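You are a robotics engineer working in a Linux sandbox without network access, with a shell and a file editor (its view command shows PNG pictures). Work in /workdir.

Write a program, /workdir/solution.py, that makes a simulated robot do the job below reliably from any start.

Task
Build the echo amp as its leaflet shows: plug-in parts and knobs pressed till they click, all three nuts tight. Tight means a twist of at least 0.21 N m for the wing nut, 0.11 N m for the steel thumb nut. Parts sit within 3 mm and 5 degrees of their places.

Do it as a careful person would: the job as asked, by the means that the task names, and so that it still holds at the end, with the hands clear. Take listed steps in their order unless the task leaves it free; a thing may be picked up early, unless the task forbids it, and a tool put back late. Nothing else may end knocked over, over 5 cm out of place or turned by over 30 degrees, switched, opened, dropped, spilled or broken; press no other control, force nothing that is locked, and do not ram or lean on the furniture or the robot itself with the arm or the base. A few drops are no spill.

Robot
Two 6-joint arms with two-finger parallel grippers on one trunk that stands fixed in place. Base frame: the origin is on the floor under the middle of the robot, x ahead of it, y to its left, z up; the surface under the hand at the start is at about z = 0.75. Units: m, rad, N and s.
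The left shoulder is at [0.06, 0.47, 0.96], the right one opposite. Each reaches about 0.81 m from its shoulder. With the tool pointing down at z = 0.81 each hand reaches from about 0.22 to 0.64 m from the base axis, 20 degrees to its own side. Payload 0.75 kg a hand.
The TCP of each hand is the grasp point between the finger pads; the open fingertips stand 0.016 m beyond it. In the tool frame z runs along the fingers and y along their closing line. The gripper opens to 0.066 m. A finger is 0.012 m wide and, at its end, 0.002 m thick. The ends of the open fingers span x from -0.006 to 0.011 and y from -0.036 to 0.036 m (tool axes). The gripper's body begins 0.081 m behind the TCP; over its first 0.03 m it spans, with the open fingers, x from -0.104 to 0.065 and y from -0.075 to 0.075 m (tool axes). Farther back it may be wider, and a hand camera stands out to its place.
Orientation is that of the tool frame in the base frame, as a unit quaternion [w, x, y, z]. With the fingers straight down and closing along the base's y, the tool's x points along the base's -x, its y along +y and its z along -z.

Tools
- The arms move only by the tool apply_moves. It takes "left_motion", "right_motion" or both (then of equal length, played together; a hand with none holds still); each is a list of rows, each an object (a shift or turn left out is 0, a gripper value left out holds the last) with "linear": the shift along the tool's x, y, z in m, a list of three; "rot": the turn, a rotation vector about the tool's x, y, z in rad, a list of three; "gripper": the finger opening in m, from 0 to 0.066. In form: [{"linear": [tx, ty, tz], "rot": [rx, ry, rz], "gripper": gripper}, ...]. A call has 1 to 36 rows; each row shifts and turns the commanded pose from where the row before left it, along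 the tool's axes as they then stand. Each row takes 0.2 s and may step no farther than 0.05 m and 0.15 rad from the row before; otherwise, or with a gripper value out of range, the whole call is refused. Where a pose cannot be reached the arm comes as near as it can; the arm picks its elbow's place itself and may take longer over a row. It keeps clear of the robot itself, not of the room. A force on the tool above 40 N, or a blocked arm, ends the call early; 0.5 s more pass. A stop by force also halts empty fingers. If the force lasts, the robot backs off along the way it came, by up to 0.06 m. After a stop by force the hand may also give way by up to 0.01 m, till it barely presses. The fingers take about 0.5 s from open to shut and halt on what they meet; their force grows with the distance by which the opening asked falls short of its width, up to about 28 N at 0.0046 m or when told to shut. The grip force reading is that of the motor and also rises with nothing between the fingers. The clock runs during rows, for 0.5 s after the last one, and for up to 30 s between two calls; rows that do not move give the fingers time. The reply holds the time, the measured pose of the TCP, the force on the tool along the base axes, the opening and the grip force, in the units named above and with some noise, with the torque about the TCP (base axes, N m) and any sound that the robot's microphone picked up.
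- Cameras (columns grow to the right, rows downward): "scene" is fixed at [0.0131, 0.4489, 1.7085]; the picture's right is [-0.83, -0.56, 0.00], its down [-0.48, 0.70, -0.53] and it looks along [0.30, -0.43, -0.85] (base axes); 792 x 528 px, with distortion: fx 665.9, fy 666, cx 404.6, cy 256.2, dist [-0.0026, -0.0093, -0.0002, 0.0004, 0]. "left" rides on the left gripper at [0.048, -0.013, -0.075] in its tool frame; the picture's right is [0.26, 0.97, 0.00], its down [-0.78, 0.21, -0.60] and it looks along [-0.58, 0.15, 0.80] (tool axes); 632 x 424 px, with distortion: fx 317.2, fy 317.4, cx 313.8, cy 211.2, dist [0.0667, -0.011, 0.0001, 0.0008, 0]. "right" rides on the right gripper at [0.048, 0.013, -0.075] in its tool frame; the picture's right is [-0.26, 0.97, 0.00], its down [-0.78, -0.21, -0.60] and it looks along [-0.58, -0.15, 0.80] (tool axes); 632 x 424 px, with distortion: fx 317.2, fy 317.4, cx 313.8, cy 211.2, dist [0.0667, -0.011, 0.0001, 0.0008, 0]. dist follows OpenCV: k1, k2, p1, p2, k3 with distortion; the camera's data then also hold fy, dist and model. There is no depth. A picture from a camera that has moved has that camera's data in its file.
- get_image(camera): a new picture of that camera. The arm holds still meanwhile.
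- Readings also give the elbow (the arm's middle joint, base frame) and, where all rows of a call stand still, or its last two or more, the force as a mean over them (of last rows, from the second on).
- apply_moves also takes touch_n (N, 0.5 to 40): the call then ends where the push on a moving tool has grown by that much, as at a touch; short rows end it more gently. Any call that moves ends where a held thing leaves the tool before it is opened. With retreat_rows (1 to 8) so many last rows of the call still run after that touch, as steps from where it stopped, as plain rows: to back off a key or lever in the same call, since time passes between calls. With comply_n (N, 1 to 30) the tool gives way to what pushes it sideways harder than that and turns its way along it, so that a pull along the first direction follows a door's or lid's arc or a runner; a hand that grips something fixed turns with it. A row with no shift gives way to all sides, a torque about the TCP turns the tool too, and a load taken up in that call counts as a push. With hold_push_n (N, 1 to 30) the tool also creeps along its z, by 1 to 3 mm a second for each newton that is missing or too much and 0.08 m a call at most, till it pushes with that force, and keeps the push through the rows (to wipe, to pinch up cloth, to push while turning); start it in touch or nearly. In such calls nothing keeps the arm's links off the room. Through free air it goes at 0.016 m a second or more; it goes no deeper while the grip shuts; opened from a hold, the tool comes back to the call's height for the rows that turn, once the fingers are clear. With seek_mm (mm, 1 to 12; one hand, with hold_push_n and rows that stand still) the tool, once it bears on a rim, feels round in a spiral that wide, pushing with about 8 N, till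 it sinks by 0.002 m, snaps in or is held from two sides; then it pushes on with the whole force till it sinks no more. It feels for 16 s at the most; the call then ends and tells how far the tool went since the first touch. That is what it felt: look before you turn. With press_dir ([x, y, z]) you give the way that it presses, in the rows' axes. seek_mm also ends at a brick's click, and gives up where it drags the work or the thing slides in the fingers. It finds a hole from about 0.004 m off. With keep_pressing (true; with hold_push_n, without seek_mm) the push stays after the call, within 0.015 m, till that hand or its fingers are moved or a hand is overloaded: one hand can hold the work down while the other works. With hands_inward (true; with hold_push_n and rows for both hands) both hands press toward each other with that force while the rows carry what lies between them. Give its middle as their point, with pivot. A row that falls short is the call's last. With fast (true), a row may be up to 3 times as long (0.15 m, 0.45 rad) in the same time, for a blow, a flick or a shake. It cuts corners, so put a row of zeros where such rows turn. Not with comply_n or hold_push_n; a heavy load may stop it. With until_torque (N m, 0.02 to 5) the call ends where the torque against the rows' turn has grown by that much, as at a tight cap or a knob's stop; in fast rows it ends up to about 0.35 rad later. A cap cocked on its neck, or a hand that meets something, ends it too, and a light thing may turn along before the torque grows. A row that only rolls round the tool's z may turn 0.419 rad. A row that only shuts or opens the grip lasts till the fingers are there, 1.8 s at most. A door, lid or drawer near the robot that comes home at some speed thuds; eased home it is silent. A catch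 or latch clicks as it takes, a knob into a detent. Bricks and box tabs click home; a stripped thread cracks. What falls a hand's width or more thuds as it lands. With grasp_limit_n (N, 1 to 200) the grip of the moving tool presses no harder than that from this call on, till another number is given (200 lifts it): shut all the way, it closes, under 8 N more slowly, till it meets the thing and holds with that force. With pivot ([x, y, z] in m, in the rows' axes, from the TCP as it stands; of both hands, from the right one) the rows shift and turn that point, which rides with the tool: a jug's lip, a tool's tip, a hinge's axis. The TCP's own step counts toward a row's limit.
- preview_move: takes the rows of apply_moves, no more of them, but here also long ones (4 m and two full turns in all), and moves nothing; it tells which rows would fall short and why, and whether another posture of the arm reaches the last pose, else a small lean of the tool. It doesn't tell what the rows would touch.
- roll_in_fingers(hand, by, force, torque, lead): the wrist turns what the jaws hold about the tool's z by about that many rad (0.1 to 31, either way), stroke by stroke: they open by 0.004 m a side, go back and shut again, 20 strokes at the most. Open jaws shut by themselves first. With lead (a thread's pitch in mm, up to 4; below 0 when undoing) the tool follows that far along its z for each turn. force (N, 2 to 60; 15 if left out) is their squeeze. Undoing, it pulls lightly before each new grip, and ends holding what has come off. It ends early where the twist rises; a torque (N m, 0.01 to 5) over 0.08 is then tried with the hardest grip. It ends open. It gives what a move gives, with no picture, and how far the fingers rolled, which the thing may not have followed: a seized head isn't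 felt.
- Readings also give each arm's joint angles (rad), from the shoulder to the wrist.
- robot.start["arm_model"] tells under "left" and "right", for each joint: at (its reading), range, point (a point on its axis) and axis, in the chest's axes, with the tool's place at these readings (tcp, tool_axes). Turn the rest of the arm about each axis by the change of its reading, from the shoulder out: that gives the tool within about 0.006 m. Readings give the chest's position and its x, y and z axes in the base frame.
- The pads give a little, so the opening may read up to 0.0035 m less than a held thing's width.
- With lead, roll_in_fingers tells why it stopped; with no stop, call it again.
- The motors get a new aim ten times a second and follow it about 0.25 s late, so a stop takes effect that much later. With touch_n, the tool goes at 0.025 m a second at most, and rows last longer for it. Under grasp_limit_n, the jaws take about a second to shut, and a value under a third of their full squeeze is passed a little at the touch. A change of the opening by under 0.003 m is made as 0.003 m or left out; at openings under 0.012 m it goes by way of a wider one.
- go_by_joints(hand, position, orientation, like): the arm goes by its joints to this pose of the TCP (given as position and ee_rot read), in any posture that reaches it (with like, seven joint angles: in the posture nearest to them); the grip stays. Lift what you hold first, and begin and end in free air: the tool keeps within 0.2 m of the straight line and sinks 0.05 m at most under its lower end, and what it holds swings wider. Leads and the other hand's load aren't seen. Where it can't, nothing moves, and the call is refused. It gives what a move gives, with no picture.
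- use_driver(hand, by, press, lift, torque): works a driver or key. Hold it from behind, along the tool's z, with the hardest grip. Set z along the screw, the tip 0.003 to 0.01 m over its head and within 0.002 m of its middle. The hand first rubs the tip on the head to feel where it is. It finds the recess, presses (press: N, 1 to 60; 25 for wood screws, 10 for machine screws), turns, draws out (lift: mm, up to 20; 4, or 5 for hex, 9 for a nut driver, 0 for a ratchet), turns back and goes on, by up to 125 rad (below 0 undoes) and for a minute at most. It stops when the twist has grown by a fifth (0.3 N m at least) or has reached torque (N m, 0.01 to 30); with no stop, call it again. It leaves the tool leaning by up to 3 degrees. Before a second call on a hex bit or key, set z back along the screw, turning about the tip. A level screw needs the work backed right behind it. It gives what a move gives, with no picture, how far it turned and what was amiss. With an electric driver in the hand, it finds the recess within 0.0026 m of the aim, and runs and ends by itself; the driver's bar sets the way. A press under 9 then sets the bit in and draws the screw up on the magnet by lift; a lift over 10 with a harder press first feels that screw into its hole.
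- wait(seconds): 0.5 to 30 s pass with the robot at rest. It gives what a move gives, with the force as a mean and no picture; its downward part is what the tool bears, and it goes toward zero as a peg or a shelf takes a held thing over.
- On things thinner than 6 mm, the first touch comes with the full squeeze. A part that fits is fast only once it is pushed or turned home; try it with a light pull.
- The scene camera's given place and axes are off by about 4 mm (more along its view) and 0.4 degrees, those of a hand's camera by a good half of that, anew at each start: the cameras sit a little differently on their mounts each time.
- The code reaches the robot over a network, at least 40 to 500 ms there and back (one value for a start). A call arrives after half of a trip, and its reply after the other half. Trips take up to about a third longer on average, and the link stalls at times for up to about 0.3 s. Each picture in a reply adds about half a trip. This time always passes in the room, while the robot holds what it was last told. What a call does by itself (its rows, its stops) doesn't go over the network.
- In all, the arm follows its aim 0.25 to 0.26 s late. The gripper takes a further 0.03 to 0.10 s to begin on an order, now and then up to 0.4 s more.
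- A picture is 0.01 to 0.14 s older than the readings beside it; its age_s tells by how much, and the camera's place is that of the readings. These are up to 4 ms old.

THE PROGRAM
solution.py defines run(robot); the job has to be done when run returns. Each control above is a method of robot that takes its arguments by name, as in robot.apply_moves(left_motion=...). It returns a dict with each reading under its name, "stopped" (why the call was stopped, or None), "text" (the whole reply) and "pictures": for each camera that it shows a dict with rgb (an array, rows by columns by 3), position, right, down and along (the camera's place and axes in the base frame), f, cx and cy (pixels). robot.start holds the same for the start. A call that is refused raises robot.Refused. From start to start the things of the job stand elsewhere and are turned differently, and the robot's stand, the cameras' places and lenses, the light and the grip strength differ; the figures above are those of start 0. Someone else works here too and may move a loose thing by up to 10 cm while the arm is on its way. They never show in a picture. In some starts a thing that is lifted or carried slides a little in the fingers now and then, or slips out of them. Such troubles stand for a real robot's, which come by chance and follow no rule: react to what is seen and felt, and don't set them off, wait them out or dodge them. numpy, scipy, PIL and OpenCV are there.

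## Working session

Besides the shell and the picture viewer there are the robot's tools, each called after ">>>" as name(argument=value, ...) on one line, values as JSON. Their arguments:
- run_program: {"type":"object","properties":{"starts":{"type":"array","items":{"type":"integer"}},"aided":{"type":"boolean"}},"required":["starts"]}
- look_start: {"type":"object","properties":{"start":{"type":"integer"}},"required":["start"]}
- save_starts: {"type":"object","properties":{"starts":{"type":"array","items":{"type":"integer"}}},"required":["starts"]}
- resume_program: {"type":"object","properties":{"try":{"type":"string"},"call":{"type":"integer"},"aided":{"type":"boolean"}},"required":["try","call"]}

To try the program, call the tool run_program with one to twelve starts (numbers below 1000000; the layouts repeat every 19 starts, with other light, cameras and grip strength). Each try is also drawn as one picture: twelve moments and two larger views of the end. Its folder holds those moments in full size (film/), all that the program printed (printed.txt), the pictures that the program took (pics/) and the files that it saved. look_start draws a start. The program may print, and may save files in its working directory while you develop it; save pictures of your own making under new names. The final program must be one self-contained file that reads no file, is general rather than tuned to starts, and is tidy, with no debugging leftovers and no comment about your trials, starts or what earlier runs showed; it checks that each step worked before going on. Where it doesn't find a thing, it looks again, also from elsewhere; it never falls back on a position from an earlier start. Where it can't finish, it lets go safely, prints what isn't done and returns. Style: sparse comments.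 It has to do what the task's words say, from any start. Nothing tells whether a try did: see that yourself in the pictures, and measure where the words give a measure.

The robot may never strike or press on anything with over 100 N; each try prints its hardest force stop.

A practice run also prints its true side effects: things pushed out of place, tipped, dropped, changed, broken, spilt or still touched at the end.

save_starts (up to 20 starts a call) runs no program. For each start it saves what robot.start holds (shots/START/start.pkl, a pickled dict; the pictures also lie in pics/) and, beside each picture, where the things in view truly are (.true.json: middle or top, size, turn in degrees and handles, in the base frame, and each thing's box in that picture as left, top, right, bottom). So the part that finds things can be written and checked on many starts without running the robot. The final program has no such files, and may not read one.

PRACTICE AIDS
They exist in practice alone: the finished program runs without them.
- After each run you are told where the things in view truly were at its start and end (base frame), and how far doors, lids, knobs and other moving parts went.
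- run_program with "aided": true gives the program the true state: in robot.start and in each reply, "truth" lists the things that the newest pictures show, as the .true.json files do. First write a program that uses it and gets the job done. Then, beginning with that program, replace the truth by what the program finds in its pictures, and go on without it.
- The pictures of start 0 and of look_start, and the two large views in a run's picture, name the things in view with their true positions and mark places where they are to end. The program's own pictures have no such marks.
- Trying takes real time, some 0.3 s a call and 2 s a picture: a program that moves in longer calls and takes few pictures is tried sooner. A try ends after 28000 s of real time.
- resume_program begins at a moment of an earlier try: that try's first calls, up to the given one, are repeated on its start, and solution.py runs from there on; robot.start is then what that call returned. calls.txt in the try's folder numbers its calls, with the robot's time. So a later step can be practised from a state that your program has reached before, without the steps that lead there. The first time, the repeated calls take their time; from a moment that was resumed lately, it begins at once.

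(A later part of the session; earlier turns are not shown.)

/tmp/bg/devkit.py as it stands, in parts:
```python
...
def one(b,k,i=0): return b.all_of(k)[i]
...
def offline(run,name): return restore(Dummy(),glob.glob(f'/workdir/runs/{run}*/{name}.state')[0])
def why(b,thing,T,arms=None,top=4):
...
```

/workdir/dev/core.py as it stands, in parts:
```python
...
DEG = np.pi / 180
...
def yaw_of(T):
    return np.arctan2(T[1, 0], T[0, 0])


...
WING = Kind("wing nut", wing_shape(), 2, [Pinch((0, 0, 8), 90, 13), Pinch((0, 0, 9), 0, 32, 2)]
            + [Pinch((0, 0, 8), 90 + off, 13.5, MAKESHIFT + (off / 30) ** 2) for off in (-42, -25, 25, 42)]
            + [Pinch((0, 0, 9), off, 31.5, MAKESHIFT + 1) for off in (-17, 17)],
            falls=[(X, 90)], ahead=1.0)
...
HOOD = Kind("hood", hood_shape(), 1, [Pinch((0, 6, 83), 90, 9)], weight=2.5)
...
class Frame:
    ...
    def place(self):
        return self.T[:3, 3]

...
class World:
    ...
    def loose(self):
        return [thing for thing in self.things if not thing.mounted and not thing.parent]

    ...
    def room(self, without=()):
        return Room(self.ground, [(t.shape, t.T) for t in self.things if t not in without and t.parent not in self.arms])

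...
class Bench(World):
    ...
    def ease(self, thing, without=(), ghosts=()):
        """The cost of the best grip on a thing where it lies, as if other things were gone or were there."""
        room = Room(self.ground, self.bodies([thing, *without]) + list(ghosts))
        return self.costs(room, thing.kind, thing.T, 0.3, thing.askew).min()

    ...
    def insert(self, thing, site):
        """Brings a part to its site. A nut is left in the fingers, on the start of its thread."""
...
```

```bash
cd /workdir/dev; cat src/p6_room.py; cat devkit.py; cat t44.py t46.py t23.py
```

```text
# ---------------------------------------------------------------- room to move

def skin(near, far, pace):
    """Points on the sides of a frustum between two rectangles (z, x from, x to, y from, y to)."""
    points = []
    for z, x0, x1, y0, y1 in np.linspace(near, far, int(abs(far[0] - near[0]) / pace) + 2):
        points += [(x, y, z) for x in np.linspace(x0, x1, int((x1 - x0) / pace) + 2) for y in (y0, y1)]
        points += [(x, y, z) for y in np.linspace(y0, y1, int((y1 - y0) / pace) + 2)[1:-1] for x in (x0, x1)]
    return np.array(points)


def block(x0, x1, y0, y1, z0, z1, pace=11):
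    axes = [np.linspace(a, b, int((b - a) / pace) + 2) for a, b in ((x0, x1), (y0, y1))]
    return np.r_[[(x, y, z1) for x in axes[0] for y in axes[1]], skin((z0, x0, x1, y0, y1), (z1, x0, x1, y0, y1), 22)]


TIP_POINTS = skin((16, -3, 9, 0, 2.3), (-15, -13, 16, 0, 15.5), 3.5)
SHANK_POINTS = np.r_[skin(FINGER[1], FINGER[2], 7), skin(FINGER[2], FINGER[3], 12)]
BODY_POINTS = np.r_[block(-20, 32, -75, 75, -110, -78), block(40, 66, -27, 27, -95, -68),
                    block(-104, -60, -22, 22, -135, -88), block(-40, 40, -40, 40, -230, -110, 40)]
BODY_CORNERS = BODY_POINTS[ConvexHull(BODY_POINTS).vertices]
TRUNK_X = 150
TIGHT, EASY, WIDE = (1, 3, 7), (4, 8, 14), (14, 14, 22)


class Room:
    """A height map of the table and what stands on it, also grown sideways by some margins."""

    CORNER, SIZE = np.array([100, -900]), (850, 1700)

    def __init__(self, ground, bodies):
        self.maps = {0: ground.copy()}
        self.maps[0][:TRUNK_X - self.CORNER[X]] = 1100
        for shape, T in bodies:
            for hull in shape.hulls:
                self.stamp(self.maps[0], apply(T, hull))
        grown = self.maps[0]
        for margin in range(1, max(WIDE) + 1):
            grown = cv2.dilate(grown, cv2.getStructuringElement(cv2.MORPH_CROSS if margin % 2 == 0 else cv2.MORPH_RECT, (3, 3)))
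            if margin in TIGHT + EASY + WIDE:
                self.maps[margin] = grown
        self.radii = cv2.distanceTransform((self.maps[0] == TABLE_Z).astype(np.uint8), cv2.DIST_L2, 3)

    @classmethod
    def stamp(cls, heights, points):
        cells = np.clip((points[:, :2] - cls.CORNER).round().astype(np.int32), 0, np.array(cls.SIZE) - 1)
        low, high = cells.min(0), cells.max(0) + 1
        mask = np.zeros(high - low, np.uint8)
        cv2.fillConvexPoly(mask, cv2.convexHull(np.ascontiguousarray((cells - low)[:, ::-1])), 1)
        patch = heights[low[0]:high[0], low[1]:high[1]]
        np.maximum(patch, mask * np.float32(points[:, Z].max()), out=patch)

    @classmethod
    def cells(cls, points):
        return tuple(np.clip((points[..., k] - cls.CORNER[k] + 0.5).astype(np.int32), 0, cls.SIZE[k] - 1) for k in (X, Y))

    def above(self, poses, points, margin):
        """For each pose, how far the lowest of its points stays above the map."""
        batches = (placed(np.float32(poses[k:k + 200]), np.float32(points)) for k in range(0, len(poses), 200))
        return np.concatenate([(batch[..., Z] - self.maps[margin][self.cells(batch)]).min(1) for batch in batches])

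    def clearance(self, poses, opening, margins):
        """For each tool pose, how far the hand could still sink."""
        least = self.above(poses, BODY_POINTS, margins[2]) - margins[2]
        for side in (-1, 1):
            fingers = shifted(poses, side * np.reshape(opening, (-1, 1)) / 2 * poses[:, :3, Y])
            for points, margin, spare in ((TIP_POINTS, margins[0], -1.5), (SHANK_POINTS, margins[1], margins[1])):
                least = np.minimum(least, self.above(fingers, points * (1, side, 1), margin) - spare)
        return least

    def free_radius(self, points):
        """How far these points are from the nearest thing or table edge."""
        return self.radii[self.cells(points)]

    def opening(self, T, grip):
        """The widest handy opening for a grip with the tool at T."""
        for slack, margins in ((9, EASY), (7, EASY), (5, EASY), (5, TIGHT), (4, TIGHT), (3, TIGHT)):
            opening = opening_for(grip.width, min(slack, grip.slack))
            if self.clearance(T[None], opening, margins)[0] >= 0:
                break
        return opening


def opening_for(width, slack):
    return np.minimum(66.0, width + 2 * slack)


def grasp_costs(room, arm, poses, widths, lean_cost, askew=False):
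    """How awkward each tool pose is for this arm; infinite where it is out of reach or room."""
    shape, poses = poses.shape[:-2], poses.reshape(-1, 4, 4)
    widths, lean = np.broadcast_to(widths, shape).ravel(), np.pi - tilt_of(poses)
    cost = np.full(len(poses), np.inf)
    cant = np.maximum(np.abs(poses[:, Z, Y]) - 0.15, 0)
    left = np.nonzero((lean < 56 * DEG) & (cant <= 0.45 * askew))[0]
    left = left[(poses[left, X, :3] @ BODY_CORNERS.T).min(1) + poses[left, X, 3] > TRUNK_X + 25]
    spare = np.minimum(arm.spare_reach(poses[left]), arm.spare_reach(raised(poses[left], 40)) + 2)
    left, spare = left[spare > 14], spare[spare > 14]
    cost[left] = lean_cost * (lean[left] / (16 * DEG)) ** 2 + 2 * np.maximum(1 - spare / 50, 0) ** 2 + 20 * cant[left]
    for slack, margins, fine in ((7, EASY, 1.0), (4, EASY, 2.0), (3, TIGHT, np.inf)):
        if len(left):
            left = left[room.clearance(poses[left], opening_for(widths[left], slack), margins) < 0]
            cost[left] += fine
    return cost.reshape(shape)


def hoisted(arm, T, height, drawn_in):
    """T lifted to a height and drawn toward the shoulder as far as the reach asks, or farther."""
    T = raised(T, max(height - T[Z, 3], 0))
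    wrist = apply(T, (0, 0, -HAND_LENGTH)) - arm.shoulder
    most = np.sqrt(max((STRETCH - 22) ** 2 - wrist[Z] ** 2, 1)) - drawn_in
    return shifted(T, -np.r_[unit(wrist[:2]), 0] * max(norm(wrist[:2]) - most, 0))


def route(room, arm, goal, opening, cargo):
    """Joint angles that lead to the goal over everything; cargo holds points of what the hand carries."""
    start, best = arm.T, (-np.inf, None)
    ways = itertools.product((825, 855, 890, 930, 980, 1040), (0, 60, 130, 200), (0, 60, 130, 200))
    for height, first_in, last_in in sorted(ways, key=lambda way: way[0] + (way[1] + way[2]) / 4):
        A, B = hoisted(arm, start, height, first_in), hoisted(arm, goal, height, last_in)
        if min(arm.spare_reach(A), arm.spare_reach(B)) < -10:
            continue
        a, b = arm.joints(A), arm.joints(B)
        path = arm.line(start, A) + list(np.linspace(a, b, int(np.abs(b - a).max() / 0.04) + 2)) + arm.line(B, goal)
        poses = shifted(chain(np.array(path) + arm.bend(a))[0], arm.shoulder)
        away = np.minimum(*(np.maximum(norm((poses - end)[:, :2, 3]), 100 * norm((poses - end)[:, :3, :3]).max(1))
                            for end in (start, goal)))
        off_table = len(cargo) and poses[:, X, 3].min() < min(start[X, 3], goal[X, 3], TABLE_EDGE + 20) - 8
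        spare = -5.0 if off_table else np.inf
        for chosen, margins, rise in ((away > 20, WIDE, 22), ((away > 6) & (away <= 20), EASY, 8)):
            if chosen.any() and spare > best[0]:
                spare = min(spare, room.clearance(poses[chosen], opening, margins).min() - rise)
                if len(cargo):
                    spare = min(spare, room.above(poses[chosen], cargo, margins[1]).min() - rise)
        if spare > best[0]:
            best = spare, arm.line(start, A, 40) + [a, b] + arm.line(B, goal, 40)
        if spare > 0:
            break
    if best[0] < -15:
        raise Failed("no free way for the arm")
    return best[1]


import pickle,os,json,time,glob,io
import core
from core import *
np.set_printoptions(legacy="1.25",precision=2,suppress=True,linewidth=170)
KINDS={k.name:k for k in vars(core).values() if isinstance(k,Kind)}
ALIAS={'amplifier chassis':'chassis','amplifier hood':'hood','steel thumb nut':'thumb nut','flat fuse':'fuse','blue player module':'blue module','red radio module':'red module'}
def kind_of(n):
    n=ALIAS.get(n,n)
    return KINDS.get(n) or (KNOB if 'knob' in n else None)
def truth_pose(t):
    k=kind_of(t['name']);R=about(Z,t['yaw']*DEG)
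    if t['tilt']>45: R=R@about(X,np.pi/2)
    return pose(np.array(t['centre'])*1000-R@k.shape.middle,R)
def from_truth(b,truth):
    for t in truth:
        k=kind_of(t['name'])
        if k is None: print('unknown',t['name']);continue
        T=truth_pose(t)
        if abs(T[2,3]-750)<2.5 and t['tilt']<45 or k is CHASSIS: T[2,3]=750
        b.add(k,T,np.diag(np.r_[1,1,2 if k is CHASSIS else .3,.3*DEG,.3*DEG,1*DEG]**2))
NV=[0]
def snap(b,view,arm,tag=''):
    os.makedirs('views',exist_ok=True)
    pickle.dump(dict(tag=tag,hand=arm.name,pic=view.picture,camera=view.camera,tool=arm.T,gap=arm.gap,time=arm.reply['time'],
        things=[(t.name,t.T,getattr(t.parent,'name',None)) for t in b.things],truth=b.robot.truth),open(f'views/{NV[0]:03d}.pkl','wb'));NV[0]+=1
_vi=View.__init__
def vi(self,picture,*a,**k): _vi(self,picture,*a,**k);self.picture=picture
View.__init__=vi
_measure=World.measure;TXT=[]
def measure(self,view,arm,t,*a,**k):
    before=inverse(arm.camera.T)@t.T;t.fit=None
    ok=_measure(self,view,arm,t,*a,**k)
    d=twist_between(arm.camera.T@before,t.T)
    if t.fit and t.fit.count: TXT.append(f"|{t.name[:5]}{'' if ok else ' NO'} {t.fit.share:.2f}/{t.fit.count} {norm(d[:3]):.1f} {norm(d[3:])/DEG:.1f}")
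    return ok
World.measure=measure
_view=World.view
def view(self,*a,**k): World.last=v=_view(self,*a,**k);return v
World.view=view
_look=World.look
def look(self,arm,*a,**k):
    TXT.clear();ok=_look(self,arm,*a,**k)
    print(f'  v{NV[0]} {arm.name[0]}'+''.join(TXT));snap(self,World.last,arm)
    return ok
World.look=look
_bear=World.bearings
def bearings(self,view,arm,*a):
    import sys
    if sys._getframe(1).f_code.co_name!='lift': return _bear(self,view,arm,*a)
    TXT.clear();ok=_bear(self,view,arm);print(f'  v{NV[0]} {arm.name[0]}'+''.join(TXT));snap(self,view,arm);return ok
World.bearings=bearings
def note(self,view,arm,txt): print(f'  v{NV[0]} {arm.name[0]}',txt);snap(self,view,arm)
World.note=note
class P(pickle.Pickler):
    def persistent_id(s,o):
        if o is s.robot: return 'robot'
        if isinstance(o,Kind): return 'K'+o.name
        if isinstance(o,Shape):
            for k in KINDS.values():
                if k.shape is o: return 'S'+k.name
class U(pickle.Unpickler):
    def persistent_load(s,p): return s.robot if p=='robot' else KINDS[p[1:]] if p[0]=='K' else KINDS[p[1:]].shape
def save(b,name):
    for t in b.things: t.fit=None
    with open(name+'.state','wb') as f: p=P(f);p.robot=b.robot;p.dump(b)
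    print('SAVED',name,'call',b.robot.calls,'t',max(a.reply['time'] for a in b.arms))
def restore(robot,path):
    with open(path,'rb') as f: u=U(f);u.robot=robot;return u.load()
class Counting:
    def __init__(s,robot,calls=0): s._r=robot;s.calls=calls;s.start=robot.start;s.Refused=robot.Refused;s.verbose=False;s.truth=None
    def __getattr__(s,n):
        f=getattr(s._r,n)
        def g(**k):
            s.calls+=1
            try: r=f(**k)
            except s.Refused as e: print('    REFUSED',s.calls,n,e,np.round(k.get('like',0),2));raise
            if r.get('truth'): s.truth=r['truth']
            extra=[l for l in r['text'].split('\n') if l and not l.startswith(('time','left_','right_','chest','truth','stops so far','stopped in','left joints allow','right joints allow'))] if n!='get_image' else []
            if r.get('stopped') or extra: print(f'    #{s.calls} {n[:2]} t={r.get("time")}',(r.get("stopped") or '')[:90],[l[:150] for l in extra if not l.startswith('stopped (')])
            return r
        return g
def st(arm,goal=None,tag=''):
    s=f'  {tag} t={arm.reply["time"]} p={arm.place.round(1)} gap={arm.gap:.1f} gf={arm.reply[arm.name+"_gripper_force"]} F={arm.force} tq={arm.reply[arm.name+"_torque"]} lag={((arm.aim-arm.exact_joints())*1e3).round(0)}'
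    if goal is not None: e=twist_between(goal,arm.T);s+=f' err={e[:3].round(1)} {(e[3:]/DEG).round(1)}'
    print(s)
_call=Arm.call
def call(self,control,**k):
    try: _call(self,control,**k)
    finally:
        r=self.reply
        with open('joints.log','ab') as f: pickle.dump(dict(hand=self.name,control=control,aim=self.aim.copy(),q=self.exact_joints(),F=self.force,tq=np.array(r[self.name+'_torque']),stop=r['stopped'],t=r['time'],T=self.T,held=getattr(self.held,'name',None),gap=self.gap),f)
Arm.call=call
def resume(robot,run,name,calls):
    robot=Counting(robot,calls);b=restore(robot,glob.glob(f'/workdir/runs/{run}*/{name}.state')[0]);return robot,b
def one(b,k,i=0): return b.all_of(k)[i]
def rel(thing,site,tag=''):
    L=inverse(site)@thing.T;print(f'  {tag} rel {L[:3,3].round(2)} rot {(turn_vector(L[:3,:3])/DEG).round(1)}')
class Dummy:
    calls=0;Refused=Exception
def offline(run,name): return restore(Dummy(),glob.glob(f'/workdir/runs/{run}*/{name}.state')[0])
def why(b,thing,T,arms=None,top=4):
    k=thing.kind;room=b.room([thing]);rows=[]
    for arm in arms or b.arms:
        for g,(G,w) in enumerate(zip(k.tools,k.widths)):
            P=T@k.turns@G;c=grasp_costs(room,arm,P,w,1.);sp=np.minimum(arm.spare_reach(P),arm.spare_reach(raised(P,40))+2);o=opening_for(w,3)
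            for i in range(len(P)):
                p=P[i:i+1]
                if sp[i]>-10 and tilt_of(p[0])>124*DEG and abs(p[0,2,1])<.15:
                    cl=[room.above(p,BODY_POINTS,7)[0]-7]+[room.above(p,np.r_[x+(0,o/2,0),(x+(0,o/2,0))*(1,-1,1)],m)[0] for x,m in((TIP_POINTS,1),(SHANK_POINTS,3))]
                    rows.append((min(min(cl),sp[i]-14),f'     {arm.name[0]} g{g} w{w} lean {180-tilt_of(p[0])/DEG:.0f} cost {c[i]:.1f} spare {sp[i]:.0f} body/tip/shank {np.round(cl)}'))
    for _,r in sorted(rows,reverse=True)[:top]: print(r)
def wall(b,x): Room.stamp(b.ground,np.array([(xx,y,1500) for xx in (x,950) for y in (-900,800)]))

_plan=Bench.plan
def keep(self,shots):
    pack=lambda p: dict(p,rgb=cv2.imencode('.png',p['rgb'])[1])
    start=dict(self.robot.start);start['pictures']={k:pack(p) for k,p in start['pictures'].items()}
    log=[dict(hand=a.name,reply={k:v for k,v in r.items() if k not in('pictures','text')},pic=pack(p),truth=[]) for a,r,p in shots]
    pickle.dump((start,log),open(f'tour{self.tours}.pkl','wb'))
Job.keep=keep

import sys,traceback,builtins
OUT=sys.stdout;SUM=[];NS=[0]
def where(e): return ' < '.join(f'{f.name}:{f.lineno}' for f in traceback.extract_tb(e.__traceback__)[::-1] if f.filename.endswith('core.py'))
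_fill=Job.fill
def fill(self,site):
    i=self.sites.index(site)+2;save(self,f's{i}_{NS[0]}');print('=====',i,site.kind.name);self.step=i;_fill(self,site)
Job.fill=fill
_work=Job.work
def work(self):
    try:
        if getattr(self,'skip',False):
            self.skip=False
            for site in self.undone(): self.fill(site)
        else: _work(self)
    except Exception as e:
        NS[0]+=1;print('\nFAIL',repr(e),where(e));SUM.append(f'#{self.robot.calls} v{NV[0]} s{getattr(self,"step",0)} {str(e)[:55]} [{where(e)[:40]}]');save(self,f'f{NS[0]}')
        if NS[0]>=Job.most: raise KeyError('enough')
        raise
Job.work=work;Job.most=7
_mr=Job.make_room
def make_room(self): print();save(self,f's1_{NS[0]}');_mr(self)
Job.make_room=make_room
def drive(robot,state=None,skip=True):
    t=time.time();sys.stdout=open('log.txt','w',buffering=1)
    try:
        if state: robot,b=resume(robot,*state);b.skip=skip;b.measure_fingers=lambda *a:None
        else: b=Job(Counting(robot))
        if state:
            del b.measure_fingers;Job.measure_fingers=lambda *a:None;b.robot.start=dict(b.robot.start,pictures=dict(left=None,right=None));Job.keep=lambda *a:None
            if not skip:
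                for arm in b.arms:
                    if not arm.parked: b.free(arm)
        b.build()
        for arm in b.arms: b.park(arm)
    except Exception as e: SUM.append('CRASH '+repr(e)[:80]+where(e)[:60])
    finally: sys.stdout=OUT
    print('\n'.join(SUM[-7:]));print('undone',len(b.undone()),'wall',round((time.time()-t)/60),'cpu',round(time.process_time()))
def TRUE(b,thing):
    c=[t for t in b.robot.truth or [] if kind_of(t['name']) is thing.kind]
    if not c: return ''
    t=min(c,key=lambda t:norm(np.array(t['centre'])*1000-thing.middle));return f"T z{t['centre'][2]*1000:.1f} y{t['yaw']:.0f}"
core.TRUE=TRUE
# synthetic layouts, dry runs: t44.py from to
from t23 import *
from t43 import L
import copy,contextlib
def table(b):
    g=b.ground;xs=np.arange(g.shape[0])+100;ys=np.arange(g.shape[1])-900
    yl=ys[(g[400]>=750)&(ys<760)].max();x=xs[(g[:,1000]>=750)&(xs>160)].min()
    return np.array([50*(x>255),50*round((yl-500)/50),0.])
def donors():
    if os.path.exists('/tmp/donors.pkl'): return pickle.load(open('/tmp/donors.pkl','rb'))
    D={}
    for l in L:
        b=offline(L[l],'s1_0');o=table(b)
        for t in b.things: D.setdefault(t.kind.name,[]).append(t.middle-o)
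    pickle.dump(D,open('/tmp/donors.pkl','wb'));return D
def box(T,x0,x1,y0,y1,z): return apply(T,np.array([(x,y,0) for x in(x0,x1) for y in(y0,y1)]))*(1,1,0)+z*UP
def make(seed):
  r=np.random.default_rng(seed);D=donors();U=r.uniform
  while 1:
    l=r.choice([k for k in L if k not in(11,7)]);b=offline(L[l],'s1_0');o=table(b);g=b.ground
    x0,y0=(o[:2]-Room.CORNER).astype(int);g[x0+252:x0+550,y0-400:y0+490]=750
    Room.stamp(g,box(pose(o+(433,-198,0)),-11,11,-46,46,760))
    things=b.things;b.things=[]
    def free(pts,c): return b.room().free_radius(pts).min()>c
    def put(t,T,c):
        t.local=T
        ok=free(apply(T,t.shape.points[::2]),c)
        if ok: b.things.append(t)
        return ok
    get=lambda k:[t for t in things if t.kind is k][0]
    at=lambda x,y,z,yaw:pose(o+(x,y,z),about(Z,yaw*DEG))
    for _ in range(200):
        T=at(U(487,532),U(-217,-164),761,-90+r.normal(0,6));g0=g.copy();Room.stamp(g0,box(pose(o+(433,-198,0)),-11,11,-46,46,760))
        if put(get(MAIN),T,8): break
    Room.stamp(g,apply(T,MAIN.shape.footprint(-6)));Room.stamp(g,box(T,-50,50,-20,20,761))
    ok=False
    for _ in range(200):
        T=at(U(288,388),U(-186,-55 if r.random()<.3 else -120),754,U(70,112))
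        if free(apply(T,np.array([(x,y,0) for x in np.linspace(-108,22,14) for y in(-18,0,18)])),3): ok=True;break
    if not ok: continue
    Room.stamp(g,box(T,-108,22,-18,18,758));get(BLUE_MODULE).local=T;get(RED_MODULE).local=T@pose((-45,0,0));b.things+=[get(BLUE_MODULE),get(RED_MODULE)]
    u=r.random();yaw=-90 if u<.6 else 90 if u<.75 else 180 if u<.88 else 0
    if not any(put(get(CHASSIS),at(U(422,487) if abs(yaw)==90 else U(366,445),U(0,70),750,yaw+r.normal(0,7)),10) for _ in range(100)): continue
    if not any(put(get(HOOD),at(U(435,495),U(230,330 if r.random()<.8 else 365),750,r.choice([-90,-90,90])+r.normal(0,5)),12) for _ in range(100)): continue
    rest=[t for t in things if t not in b.things];rest.sort(key=lambda t:-t.shape.radius);room=b.room()
    for t in rest:
        R=t.T[:3,:3].copy();z=t.middle[Z];fr=cv2.distanceTransform((room.maps[0]==750).astype(np.uint8),cv2.DIST_L2,3)
        if t.kind is TONE: R=np.eye(3);z=750+t.shape.middle[Z]
        for k in range(600):
            m=D[t.kind.name][r.integers(len(D[t.kind.name]))]+o+r.normal(0,20,3);m[Z]=z;m[X]=np.clip(m[X],o[X]+270,o[X]+632)
            Q=about(Z,U(0,7))@R;T=pose(m-Q@t.shape.middle,Q)
            if fr[room.cells(apply(T,t.shape.points))].min()>(8 if t.kind is TONE else 14): break
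        t.local=T;b.things.append(t)
        for h in t.shape.hulls: Room.stamp(room.maps[0],apply(T,h))
    b.things.sort(key=lambda t:t.kind is not CHASSIS)
    for t in b.things: t.top_known=True;t.askew=False
    return b
if __name__=='__main__':
    seeds=range(int(sys.argv[1]),int(sys.argv[2])) if len(sys.argv)==3 else [int(s) for s in sys.argv[2:]]
    for s in seeds:
        b=make(s);print('seed',s,b.chassis.place.round(),round(yaw_of(b.chassis.T)/DEG),flush=True)
        try: dry(b)
        except Failed as e: print('   FAILED!!! early',e,where(e))
# compact dry runs: t46.py from to step | t46.py - seeds
from t44 import *
import re
seeds=[int(s) for s in sys.argv[2:]] if sys.argv[1]=='-' else range(*map(int,sys.argv[1:4]))
for s in seeds:
    b=make(s);head=f'{s} {b.chassis.place[:2].round()} {round(yaw_of(b.chassis.T)/DEG)}';o=io.StringIO();t0=time.time()
    with contextlib.redirect_stdout(o):
        try: dry(b)
        except Failed as e: print('|early FAILED!!!',e,where(e)[:60])
    o=o.getvalue();open(f'/tmp/dry{s}.txt','w').write(o)
    be=re.findall(r'berth (.*?\]) (\S+) (\[.*)',o);last=o.strip().split('\n')[-1]
    bad=[p.strip() for p in last.split('|') if 'FAILED' in p or 'haulinf' in p]
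    hard=[p.strip() for p in last.split('|')[1:] if any(int(c)>=10 for c in re.findall(r'\((\d+)\)',p))]
    print(head,'berth',be[0][1] if be else '',be[-1][1] if be else '','HOOD'*('hood' in (be[0][2] if be else '')),'BAD '+str(bad) if bad else '','hard '+str(hard) if hard else '',flush=True)
# offline dry run of the plans
from t18 import *
def dry(b,verbose=False):
    b.__class__=Job;b.ground[:141]=np.minimum(b.ground[:141],749)
    ch=b.chassis;b.sites=leaflet(ch);out=[]
    def lift(thing,site,waiting=()):
        way=b.plan(thing,site)
        if not way: out.append('U');b.unblock(thing,site,waiting);way=b.plan(thing,site)
        if not way: raise Failed('no way '+thing.name)
        arm,g,tu,stop=way;thing.local=thing.local@tu;G=thing.T@thing.kind.tools[g]
        out.append(('' if site else thing.name[:4]+':')+f'{arm.name[0]}{180-tilt_of(G)/DEG:.0f}'+(f'>{180-tilt_of((site.T if stop is None else stop)@thing.kind.tools[g])/DEG:.0f}'))
        if stop is None: out[-1]+=f'({b.total:.0f})';return arm
        thing.local=stop
    b.lift=lift
    def haul(chassis,goal):
        costs=b.costs(b.room([chassis]),CHASSIS,[chassis.T,goal],0.3).sum(0)[...,0];out.append(f'haul{costs.min():.1f}');chassis.local=goal
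    b.haul=haul
    b.make_room()
    for site in b.sites:
        out.append('|'+site.kind.name[:4])
        def insert(thing,site):
            try: b.fetch(thing,site)
            except Failed as e: out.append('FAILED!!!');print('  ',thing.name,thing.middle.round(),'here');why(b,thing,thing.T);print('   site',site.T[:3,3].round());why(b,thing,site.T,top=2)
            site.part,thing.mounted,site.done=thing,True,True;thing.reset(site.base,site.local,SEATED)
        b.insert=insert;b.screw=b.reseat=lambda s:0
        b.fill(site)
    if '-q' not in os.environ.get('Q',''): print('   ',' '.join(out))
import devkit;core_plan=devkit._plan;devkit.save=lambda *a:0
if __name__=='__main__':
  for n in sys.argv[1:]:
    b=restore(Dummy(),f'/tmp/all{n}.state');print(n,int(n)%19,b.chassis.place.round())
    dry(b)
```

```bash
cd /workdir/dev; head -1 ../runs/065_start225/log.txt; cat t41.py; cat > /tmp/q.py <<'E'
import sys;sys.path.insert(0,'/workdir/dev')
from devkit import *
for st_ in ('s1_0','s4_0','s4_1'):
    b=offline('065_start225',st_)
    print(st_,[(t.name[:5],t.place.round().tolist()[:2],round(yaw_of(t.T)/DEG)) for t in b.things if t.place[1]>50])
    w=one(b,WING);print(' ease',b.ease(w),b.ease(w,[one(b,HOOD)]), b.ease(w,[t for t in b.loose() if t is not w]))
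    why(b,w,w.T)
E
python3 /tmp/q.py
```

```text
|hood 1.54* 0.47 0.24|main 1.35* 0.16 0.16|tone 1.11* 0.18 0.16|ring 1.39* 0.16 0.14|heat 1.61* 0.74 0.63|clam 1.58* 0.61 0.59|blue 1.14* 0.43 0.42|red  1.13* 0.33 0.29|rela 1.57* 0.45 0.30|capa 1.34* 1.32* 0.68 0.60|fuse 1.41* 0.17|knob 1.58* 1.57* 1.51* 1.51* 0.89 0.65|wing 1.17* 0.86 0.75|thum 1.28* 0.89 0.75 0.70|thum 0.89 0.70 0.67|thum 1.30* 0.76 0.74
from devkit import *
import sys
ims=[]
for run in sys.argv[1:]:
    b=offline(run,'s1_0')
    print(run,b.berth(b.chassis)[0],b.chassis.place.round())
    m=b.room().maps[0][100:650,300:1500];g=b.ground[100:650,300:1500]
    im=np.zeros(m.shape+(3,),np.uint8);im[...,1]=np.clip((m-750)*4+60*(m>750),0,255);im[...,2]=np.clip((g-750)*4+90*(g>750),0,255)
    ims.append(im[::-1,::-1])
cv2.imwrite('/tmp/a.png',np.vstack(ims))
s1_0 [('hood', [465.0, 142.0], -86), ('clamp', [316.0, 176.0], 2), ('knob', [296.0, 294.0], -7), ('knob', [477.0, 295.0], 3), ('knob', [298.0, 256.0], -9), ('knob', [613.0, 327.0], 1), ('wing ', [622.0, 194.0], 10)]
 ease 10.2179902891487 7.896613876262929 7.896613876262929
     l g134 w31.5 lean 32 cost 7.1 spare 49 body/tip/shank [12.  2. 24.]
     l g136 w31.5 lean 40 cost 9.3 spare 53 body/tip/shank [ 2.  2. 20.]
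     l g137 w31.5 lean 40 cost inf spare 53 body/tip/shank [-4. -0. 20.]
     l g138 w31.5 lean 48 cost inf spare 52 body/tip/shank [-11.   3.  16.]
s4_0 [('hood', [501.0, 211.0], 45), ('knob', [296.0, 294.0], -7), ('knob', [560.0, 349.0], 0), ('knob', [297.0, 256.0], -9), ('knob', [613.0, 327.0], 1), ('wing ', [622.0, 194.0], 10)]
 ease inf 9.762481524504102 7.896934868419202
     l g134 w31.5 lean 32 cost inf spare 49 body/tip/shank [-25. -36. -31.]
     l g137 w31.5 lean 40 cost inf spare 53 body/tip/shank [-39. -42. -35.]
     l g136 w31.5 lean 40 cost inf spare 53 body/tip/shank [-45. -39. -35.]
     l g69 w13.5 lean 32 cost inf spare 19 body/tip/shank [-46. -35. -32.]
s4_1 [('hood', [502.0, 211.0], 45), ('knob', [296.0, 294.0], -7), ('knob', [560.0, 350.0], 0), ('knob', [297.0, 256.0], -9), ('wing ', [622.0, 194.0], 10), ('knob', [663.0, 382.0], 0)]
 ease inf inf inf
     l g136 w31.5 lean 40 cost inf spare 53 body/tip/shank [-45. -39. -35.]
     l g139 w31.5 lean 48 cost inf spare 53 body/tip/shank [-51. -44. -38.]
     l g137 w31.5 lean 40 cost inf spare 53 body/tip/shank [-62. -42. -35.]
     l g138 w31.5 lean 48 cost inf spare 52 body/tip/shank [-65. -43. -38.]
```

```bash
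cd /workdir/dev; cat src/p7_find.py
```

```text
# ---------------------------------------------------------------- finding things

PACE = 2.0
CLUTTER = 12.0
PLAN = np.stack(np.meshgrid(np.arange(240, 800, PACE), np.arange(-800, 700, PACE), indexing="ij"), -1).astype(np.float32)


def resemblance(shades, shape):
    """How much shades look like a body, and how much they speak against its edge being near."""
    strange, like = strangeness(shades), likeness(shades, shape.colour)
    return strange * like, strange * (0.35 + 0.65 * like if shape.colour[3] > 0 else like)


class Scan:
    """A view that is searched for things not yet known. It leaves out what known bodies cover, but not the backdrop."""

    def __init__(self, view, bodies, backdrop=()):
        self.view, self.bodies = view, list(backdrop)
        self.open = 1 - cv2.dilate(view.cover([]), np.ones((9, 9))).astype(np.float32)
        self.leave_out(bodies)

    def leave_out(self, bodies):
        self.bodies += bodies
        self.open *= 1 - cv2.dilate(self.view.cover(bodies), np.ones((5, 5)))

    def plan(self, height):
        """The picture laid over the table's plan at this height: which cells it shows, and their shades."""
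        camera, lens = np.float32(self.view.camera), self.view.lens
        drop, way = camera[Z, 3] - np.float32(TABLE_Z + height), PLAN - camera[:2, 3]
        local = way @ camera[:2, :3] - drop * camera[Z, :3]
        steep = way[..., X] ** 2 + way[..., Y] ** 2 < (1.5 * drop) ** 2
        seen = steep & (np.maximum(np.abs(local[..., X]), 1.5 * np.abs(local[..., Y])) < 1.1 * local[..., Z])
        pixels = np.full(PLAN.shape, -9, np.float32)
        pixels[seen] = lens.project(local[seen])
        shown = sample(self.open, pixels) > 0.99
        return shown, shade(sample(self.view.rgb, pixels)[shown] * self.view.gain)

    def window(self, shape, T, widen):
        """A coarse grid of pixels round a body, with their shades and whether they are open."""
        middle = apply(inverse(self.view.camera), apply(T, shape.middle))
        pace = max(1.0, shape.radius * self.view.lens.focal[0] / middle[Z] / 18)
        half = int(widen * shape.radius * self.view.lens.focal[0] / middle[Z] / pace) + 4
        pixels = pixel_grid(*(u + pace * np.arange(-half, half + 1) for u in self.view.lens.project(middle)))
        return pixels, self.view.shades(pixels), sample(self.open, pixels)

    def stencil(self, shape, T, rays):
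        """The body's colours in a window, its silhouette and a band round that."""
        _, index, colours = self.view.render(rays.reshape(-1, 3), [(shape, T)])
        inside = np.float32(index >= 0).reshape(rays.shape[:2])
        band = cv2.dilate(inside, np.ones((7, 7))) - cv2.dilate(inside, np.ones((3, 3)))
        return colours.reshape(*inside.shape, 4), inside, band

    def slide(self, shape, poses):
        """Shifts each pose along the table to where its silhouette fits best. Returns merits and poses."""
        pixels, shades, shown = self.window(shape, poses[0], 1.9)
        edge = len(pixels) // 5
        rays = self.view.rays(pixels[edge:-edge, edge:-edge])
        own, clutter = (np.float32(values * shown) for values in resemblance(shades, shape))
        found = []
        for T in poses:
            colours, inside, band = self.stencil(shape, T, rays)
            weight = np.float32(inside * (0.25 + likeness(shade(colours), shape.colour)))
            merits = [cv2.matchTemplate(a, b, cv2.TM_CCORR) for a, b in
                      ((own, weight), (shown, weight), (clutter, band), (shown, band))]
            merits = merits[0] / (0.7 * merits[1] + 0.3 * weight.sum() + 1) - merits[2] / (merits[3] + 0.2 * band.sum() + 1)
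            middle, best = apply(T, shape.middle), np.unravel_index(merits.argmax(), merits.shape)
            pixel = self.view.project(middle) + pixels[best] - pixels[edge, edge]
            found.append((merits.max(), shifted(T, self.view.on_level(pixel, middle[Z]) - middle)))
        return found

    def judge(self, shape, T):
        """How well the body explains its pixels, and how much of it is in sight."""
        pixels, shades, shown = self.window(shape, T, 1.05)
        colours, inside, band = self.stencil(shape, T, self.view.rays(pixels))
        strange = strangeness(shades)
        agreement = np.where(colours[..., 3] > 0, 0.3 + 0.7 * strange, strange) * likeness(shades, colours)
        clutter = resemblance(shades, shape)[1]
        merit = np.average(agreement, weights=inside * shown + 1e-6) - np.average(clutter, weights=band * shown + 1e-6)
        return merit, (inside * shown).sum() / (inside.sum() + 1)

    def sharpness(self, shape, T):
        """How good a look this view gives of the body."""
        middle = apply(T, shape.middle)
        if not self.view.shows(middle):
            return 0.0
        pixels, _, shown = self.window(shape, T, 1.05)
        inside = self.stencil(shape, T, self.view.rays(pixels))[1]
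        in_sight, size = (inside * shown).sum() / (inside.sum() + 1), np.sqrt(inside.sum()) * norm(pixels[0, 1] - pixels[0, 0])
        return in_sight ** 3 * size * unit(self.view.camera[:3, 3] - middle)[Z]


def seeds(scans, shape, height, allowed, count):
    """Points of the table where a patch of the body's colour and size shows."""
    sums = np.zeros((3, *PLAN.shape[:2]), np.float32)
    for scan in scans:
        shown, shades = scan.plan(height)
        sums[:, shown] += (*resemblance(shades, shape), np.ones(len(shades)))
    size = 0.3 * np.sqrt(np.sort(shape.high - shape.low)[1:].prod()) / PACE
    own, clutter = (cv2.GaussianBlur(sums[k], (0, 0), sigma) / (cv2.GaussianBlur(sums[2], (0, 0), sigma) + 0.2)
                    for k, sigma in ((0, size), (1, 2.2 * size)))
    merit = allowed * own * (1 - clutter) ** 3
    peaks = np.argwhere((merit == cv2.dilate(merit, np.ones((7, 7)))) & (merit > 0.005))
    return [np.r_[PLAN[i, j], TABLE_Z] for i, j in sorted(peaks, key=lambda peak: -merit[tuple(peak)])[:count]]


def best_scans(scans, shape, T, count):
    sharpness = np.array([scan.sharpness(shape, T) for scan in scans])
    return [k for k in np.argsort(-sharpness)[:count] if sharpness[k] > 0.15 * sharpness.max()]


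def half_turned(T, shape):
    middle = apply(T, shape.middle)
    return shifted(spin(np.pi) @ shifted(T, -middle), middle)


def examine(scans, shape, T, cov):
    """Fits a guess to these views. Returns its merit and its pose."""
    for scan in scans:
        fit = scan.view.track(shape, T, cov, scan.bodies, 14 if shape.radius > 50 else 6)
        if fit.share > 0.45:
            T, cov = fit.T, np.linalg.inv(np.linalg.inv(cov) + 0.1 * fit.share ** 8 * fit.info)
    rows = []
    for scan in scans:
        fit = scan.view.track(shape, T, spread(1.5, 0.7), scan.bodies)
        rows.append((*scan.judge(shape, fit.T), fit.share))
    colours, in_sight, edges = np.transpose(rows)
    return (colours + edges) @ in_sight ** 2 / (in_sight @ in_sight + 0.15), T


def leads(scans, shape, lies, allowed, count):
    """For each likely spot its best views, and for the first two of these the poses that suit them."""
    for point in seeds(scans, shape, apply(lies[-1], shape.heart)[Z], allowed, count):
        poses = shifted(lies, point)
        near = [scans[k] for k in best_scans(scans, shape, poses[0], 4)]
        guesses = [sorted(scan.slide(shape, poses), key=first, reverse=True)[:3] for scan in near[:2]]
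        if guesses and max(guess[0][0] for guess in guesses) > 0:
            yield near, np.array([[T for _, T in guess] for guess in guesses])


def find(scans, kind, lies, allowed, count, cov):
    """The best candidates for a kind of part that lies in one of these ways, as merit and pose."""
    shape, found = kind.shape, []

    def best_of(near, poses):
        return max((examine(near, shape, T, cov) for T in poses), key=first)

    tried = [(best_of(near, poses[:, 0])[0], near, poses.reshape(-1, 4, 4))
             for near, poses in leads(scans, shape, lies, allowed, count if shape.radius > 50 else 4 * count + 4)]
    for _, near, poses in sorted(tried, key=first, reverse=True)[:count]:
        best = best_of(near, poses)
        for _ in range(3 if best[0] > 0.5 else 0):
            rest = kind.resting(best[1])
            near = [scans[k] for k in best_scans(scans, shape, rest, 4)] or near
            before, best = best[0], best_of(near, [rest, half_turned(rest, shape)] if len(kind.turns) == 1 else [rest])
            if best[0] < before + 0.04:
                break
        found.append(best)
    return sorted(found, key=first, reverse=True)


def find_askew(scans, kind, rest, allowed, cov):
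    """Candidates for a part that lies on top of other things, tipped away from this rest."""
    shape, guesses, found = kind.shape, [], []

    def overlap(near, T):
        sunk = max(TABLE_Z - 3 - apply(T, shape.points)[:, Z].min(), 0)
        return np.mean([scan.judge(shape, T)[0] for scan in near]) - sunk / 50

    def tipped(T, steps):
        middle = apply(T, shape.middle)
        return nudged(pose(middle), steps * (8, 8, 8, 0.25, 0.25, 0.25)) @ shifted(T, -middle)

    for height in (7, 27):
        for near, poses in leads(scans, shape, raised(kind.poses([rest]), height), allowed, 2):
            guesses.append(max(((overlap(near, T), near, T) for T in poses.reshape(-1, 4, 4)), key=first))
    for _, near, guess in sorted(guesses, key=first, reverse=True)[:2]:
        steps = minimize(lambda steps: -overlap(near, tipped(guess, steps)), np.zeros(6), method="Nelder-Mead",
                         options={"initial_simplex": np.eye(7, 6) - 0.15, "maxfev": 250}).x
        T = examine(near, shape, tipped(guess, steps), cov)[1]
        found += [examine(near, shape, T @ spin(angle), cov) for angle in (0, np.pi)]
    return found


def morph(cells, operation, size):
    disc = cv2.getStructuringElement(cv2.MORPH_ELLIPSE, (int(size / PACE) | 1,) * 2)
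    return cv2.morphologyEx(cells.astype(np.uint8), operation, disc) > 0


def patch_areas(cells):
    """For each marked cell, the area of the patch that it belongs to."""
    _, labels, stats, _ = cv2.connectedComponentsWithStats(cells.astype(np.uint8))
    return cells * stats[labels, cv2.CC_STAT_AREA] * PACE ** 2


def relief(scans, bodies):
    """Heights over the plan of what is no part of the kit: low clutter, the leaning leaflet and the wall."""
    shown, bare = np.zeros((2, *PLAN.shape[:2]))
    for scan in scans:
        cells, shades = scan.plan(2)
        shown[cells] += 1
        bare[cells] += 1 - strangeness(shades)
    areas = patch_areas(morph(bare > 0.5 * shown, cv2.MORPH_OPEN, 26))
    clear = np.argwhere(areas > 0.15 * areas.max())
    table, known = np.zeros((2, *PLAN.shape[:2]), np.uint8)
    cv2.fillConvexPoly(table, cv2.convexHull(clear[:, ::-1].astype(np.int32)), 1)
    for shape, T in bodies:
        corners = (apply(T, np.vstack(shape.hulls))[:, :2] - PLAN[0, 0]) / PACE
        cv2.fillConvexPoly(known, cv2.convexHull(corners[:, ::-1].round().astype(np.int32)), 1)
    odd = patch_areas((bare < 0.3 * shown) & (table > 0) & ~morph(known, cv2.MORPH_DILATE, 8)) > 50
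    tall = odd & morph(morph(odd, cv2.MORPH_OPEN, 66), cv2.MORPH_DILATE, 30)
    behind = np.maximum.accumulate(tall & (PLAN[..., X] > 400), axis=0).cumsum(0) * PACE
    heights = np.where(table > 0, TABLE_Z + CLUTTER * odd, TABLE_Z - 1)
    heights = np.maximum(heights, (behind > 0) * (TABLE_Z + np.minimum(CLUTTER + behind / 0.215, 320)))
    heights[0], heights[int(np.percentile(clear[:, 0], 99)):] = TABLE_Z - 1, 1500
    return heights.astype(np.float32)
```

```bash
cd /workdir/dev; cat > /tmp/q.py <<'E'
import sys;sys.path.insert(0,'/workdir/dev')
from devkit import *
ims=[]
for st_ in ('s4_0','s4_1'):
    b=offline('065_start225',st_)
    m=b.room().maps[0][100:650,300:1500];g=b.ground[100:650,300:1500]
    im=np.zeros(m.shape+(3,),np.uint8);im[...,1]=np.clip((m-750)*4+60*(m>750),0,255);im[...,2]=np.clip((g-750)*4+90*(g>750),0,255);im[...,0]=80*(g<750)
    ims.append(im[::-1,::-1])
cv2.imwrite('/tmp/a.png',np.vstack(ims))
E
python3 /tmp/q.py
```

```text
(no output)
```

View /tmp/a.png

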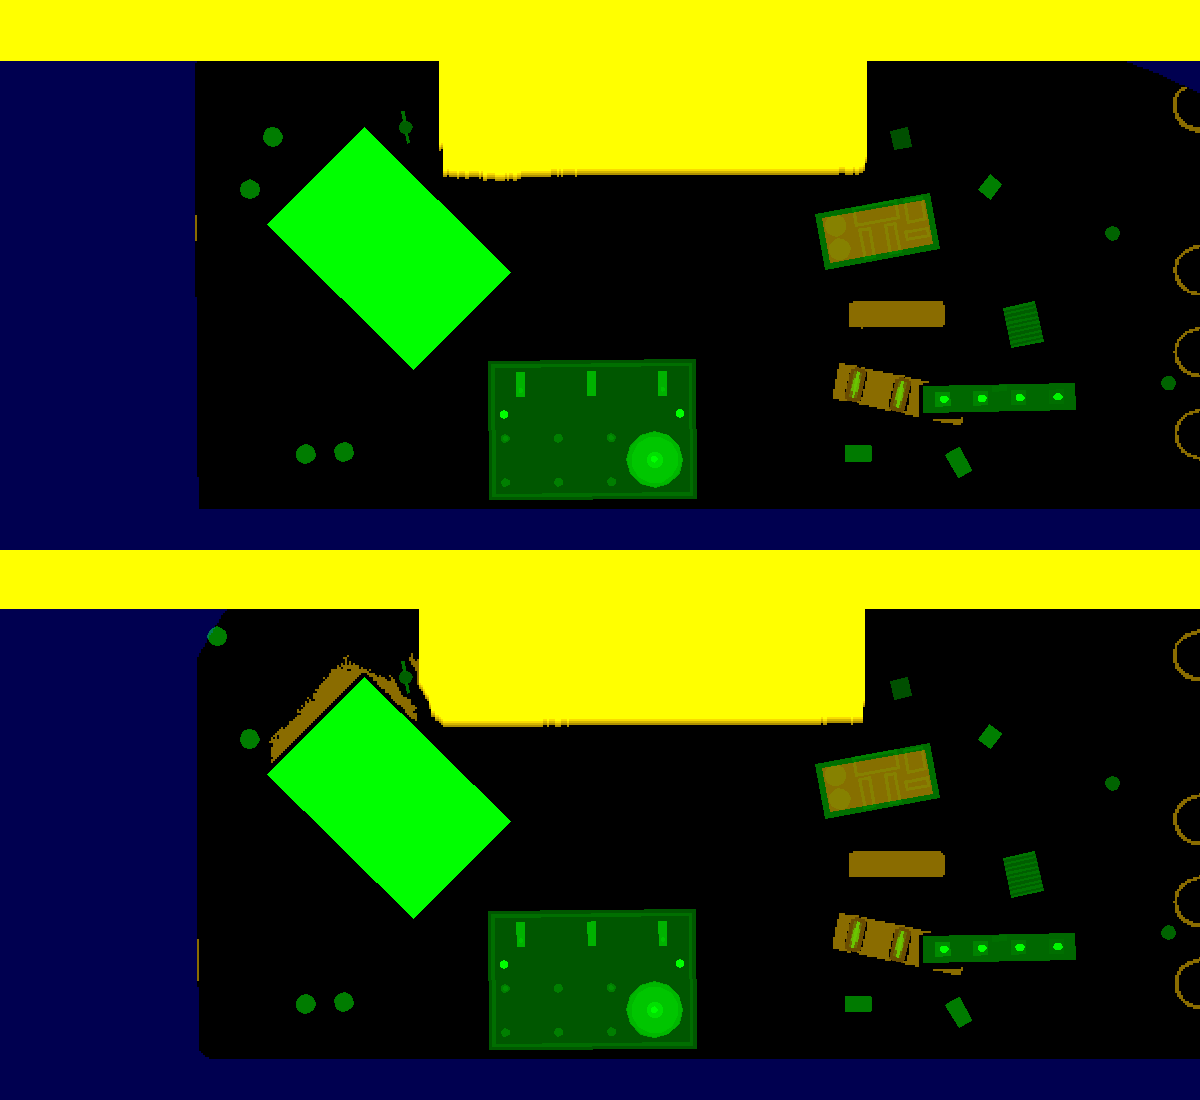

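```bash
cd /workdir/dev; for s in 205 224 244; do echo == $s; cat /tmp/dry$s.txt | cut -c1-700; done; cat t45.py; python3 t45.py 205 224 244
```

```text
== 205

   berth [-120.  -10.    0.] 6.3 ['ring transformer']
   berth [0. 0. 0.] 6.2 []
===== 2 ring transformer
===== 3 clamp disc
===== 4 wing nut
===== 5 tone board
===== 6 main board
===== 7 fuse
   fuse [ 632. -271.  752.] here
     r g130 w25.37996256892433 lean 48 cost inf spare 8 body/tip/shank [ -19.   -5. -102.]
     r g118 w25.37996256892433 lean 48 cost inf spare 6 body/tip/shank [  -9.   -2. -133.]
     r g128 w25.37996256892433 lean 40 cost inf spare 8 body/tip/shank [-134. -134. -144.]
     r g116 w25.37996256892433 lean 40 cost inf spare 11 body/tip/shank [-175. -154. -160.]
   site [348. -74. 769.]
     r g40 w5.0 lean 0 cost 3.0 spare 90 body/tip/shank [38.  2. 15.]
     r g40 w5.0 lean 0 cost 3.0 spare 100 body/tip/shank [38.  2. 15.]
===== 8 relay
===== 9 capacitor
===== 10 capacitor
===== 11 heat sink
===== 12 blue module
===== 13 red module
===== 14 hood
===== 15 thumb nut
===== 16 thumb nut
===== 17 knob
===== 18 knob
===== 19 knob
===== 20 knob
    ring:r0>0 haul0.2 |ring r8>8(1) |clam l0>0(0) |wing U knob:l8>8 hood:l24>24 l32>32 l0>0(0) |tone r0>0(0) |main r0>0(1) |fuse U FAILED!!! |rela r0>0(0) |capa r48>42 r0>0(0) |capa r0>0 r40>50 r0>0(0) |heat r40>50 r0>0(0) |blue r0>0(0) |red  r0>0(0) |hood l24>24 l0>0(0) |thum r16>16 l16>16 l0>0(0) |thum r0>0(0) |knob l0>0(0) |knob l0>0(0) |knob l0>0(0) |knob l0>0(0)
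== 224

   berth [-100.   80.    0.] 16.0 ['hood', 'ring transformer']
   berth [0. 0. 0.] 7.8 []
===== 2 ring transformer
===== 3 clamp disc
===== 4 wing nut
   wing nut [625. 208. 756.] here
     l g21 w32.0 lean 16 cost inf spare 36 body/tip/shank [28.  3. -9.]
     l g63 w13.5 lean 8 cost inf spare 1 body/tip/shank [-4.  2. 32.]
     l g23 w32.0 lean 24 cost inf spare 53 body/tip/shank [ 21.   3. -18.]
     l g24 w32.0 lean 24 cost inf spare 52 body/tip/shank [ -6.   1. -18.]
   site [356.  62. 792.]
     l g18 w32.0 lean 0 cost 0.0 spare 96 body/tip/shank [80. 11. 42.]
     l g18 w32.0 lean 0 cost 0.0 spare 95 body/tip/shank [51. 11. 42.]
===== 5 tone board
===== 6 main board
===== 7 fuse
===== 8 relay
===== 9 capacitor
===== 10 capacitor
===== 11 heat sink
===== 12 blue module
===== 13 red module
===== 14 hood
===== 15 thumb nut
===== 16 thumb nut
===== 17 knob
===== 18 knob
===== 19 knob
===== 20 knob
    hood:l0>0 ring:r0>0 haul0.0 |ring r8>8(1) |clam l0>0(0) |wing U knob:l0>0 knob:l8>8 U FAILED!!! |tone r0>0(0) |main r0>0(0) |fuse r32>32 r40>50 r0>0(0) |rela r0>0(0) |capa r40>50 r0>0(0) |capa r40>50 r0>0(0) |heat r40>50 r0>0(0) |blue r0>0(0) |red  r0>0(0) |hood l0>0(0) |thum r16>16 l16>16 l0>0(0) |thum r24>24 r0>0(0) |knob l0>0(0) |knob l0>0(0) |knob l0>0(0) |knob l8>8(1)
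== 244

   berth [-140.    0.    0.] 15.3 ['ring transformer']
   berth [0. 0. 0.] 11.8 []
===== 2 ring transformer
===== 3 clamp disc
===== 4 wing nut
===== 5 tone board
===== 6 main board
===== 7 fuse
===== 8 relay
===== 9 capacitor
===== 10 capacitor
   capacitor [ 632. -300.  758.] here
     r g51 w30.44142572219639 lean 28 cost inf spare 43 body/tip/shank [23. -2. 19.]
     r g53 w30.44142572219639 lean 36 cost inf spare 40 body/tip/shank [ 3. -2. 16.]
     r g67 w30.44142572219639 lean 48 cost inf spare 4 body/tip/shank [-7.  0. 16.]
     r g65 w30.44142572219639 lean 40 cost inf spare 3 body/tip/shank [ 7.  0. 20.]
   site [303.  -3. 769.]
     r g0 w16.0 lean 0 cost 1.0 spare 78 body/tip/shank [33.  7. 18.]
     r g0 w16.0 lean 0 cost 0.0 spare 78 body/tip/shank [33.  7. 30.]
===== 11 heat sink
===== 12 blue module
===== 13 red module
===== 14 hood
===== 15 thumb nut
===== 16 thumb nut
===== 17 knob
===== 18 knob
===== 19 knob
===== 20 knob
    ring:r0>0 haul2.9 |ring r0>0(0) |clam l0>0(0) |wing l0>0(1) |tone r0>0(0) |main r8>8(7) |fuse r0>0 r40>50 r8>8(1) |rela r16>16 r8>8(1) |capa r40>50 r0>0(0) |capa U FAILED!!! |heat r0>0 r40>50 r0>0(0) |blue r0>0(0) |red  r0>0(0) |hood l0>0(0) |thum r0>0(0) |thum r8>8 l8>8 l0>0(0) |knob l8>8(1) |knob l0>0(1) |knob l0>0(0) |knob l0>0(0)
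from t44 import *
sheet([lab(draw(make(int(s))),s) for s in sys.argv[1:]],3)
```

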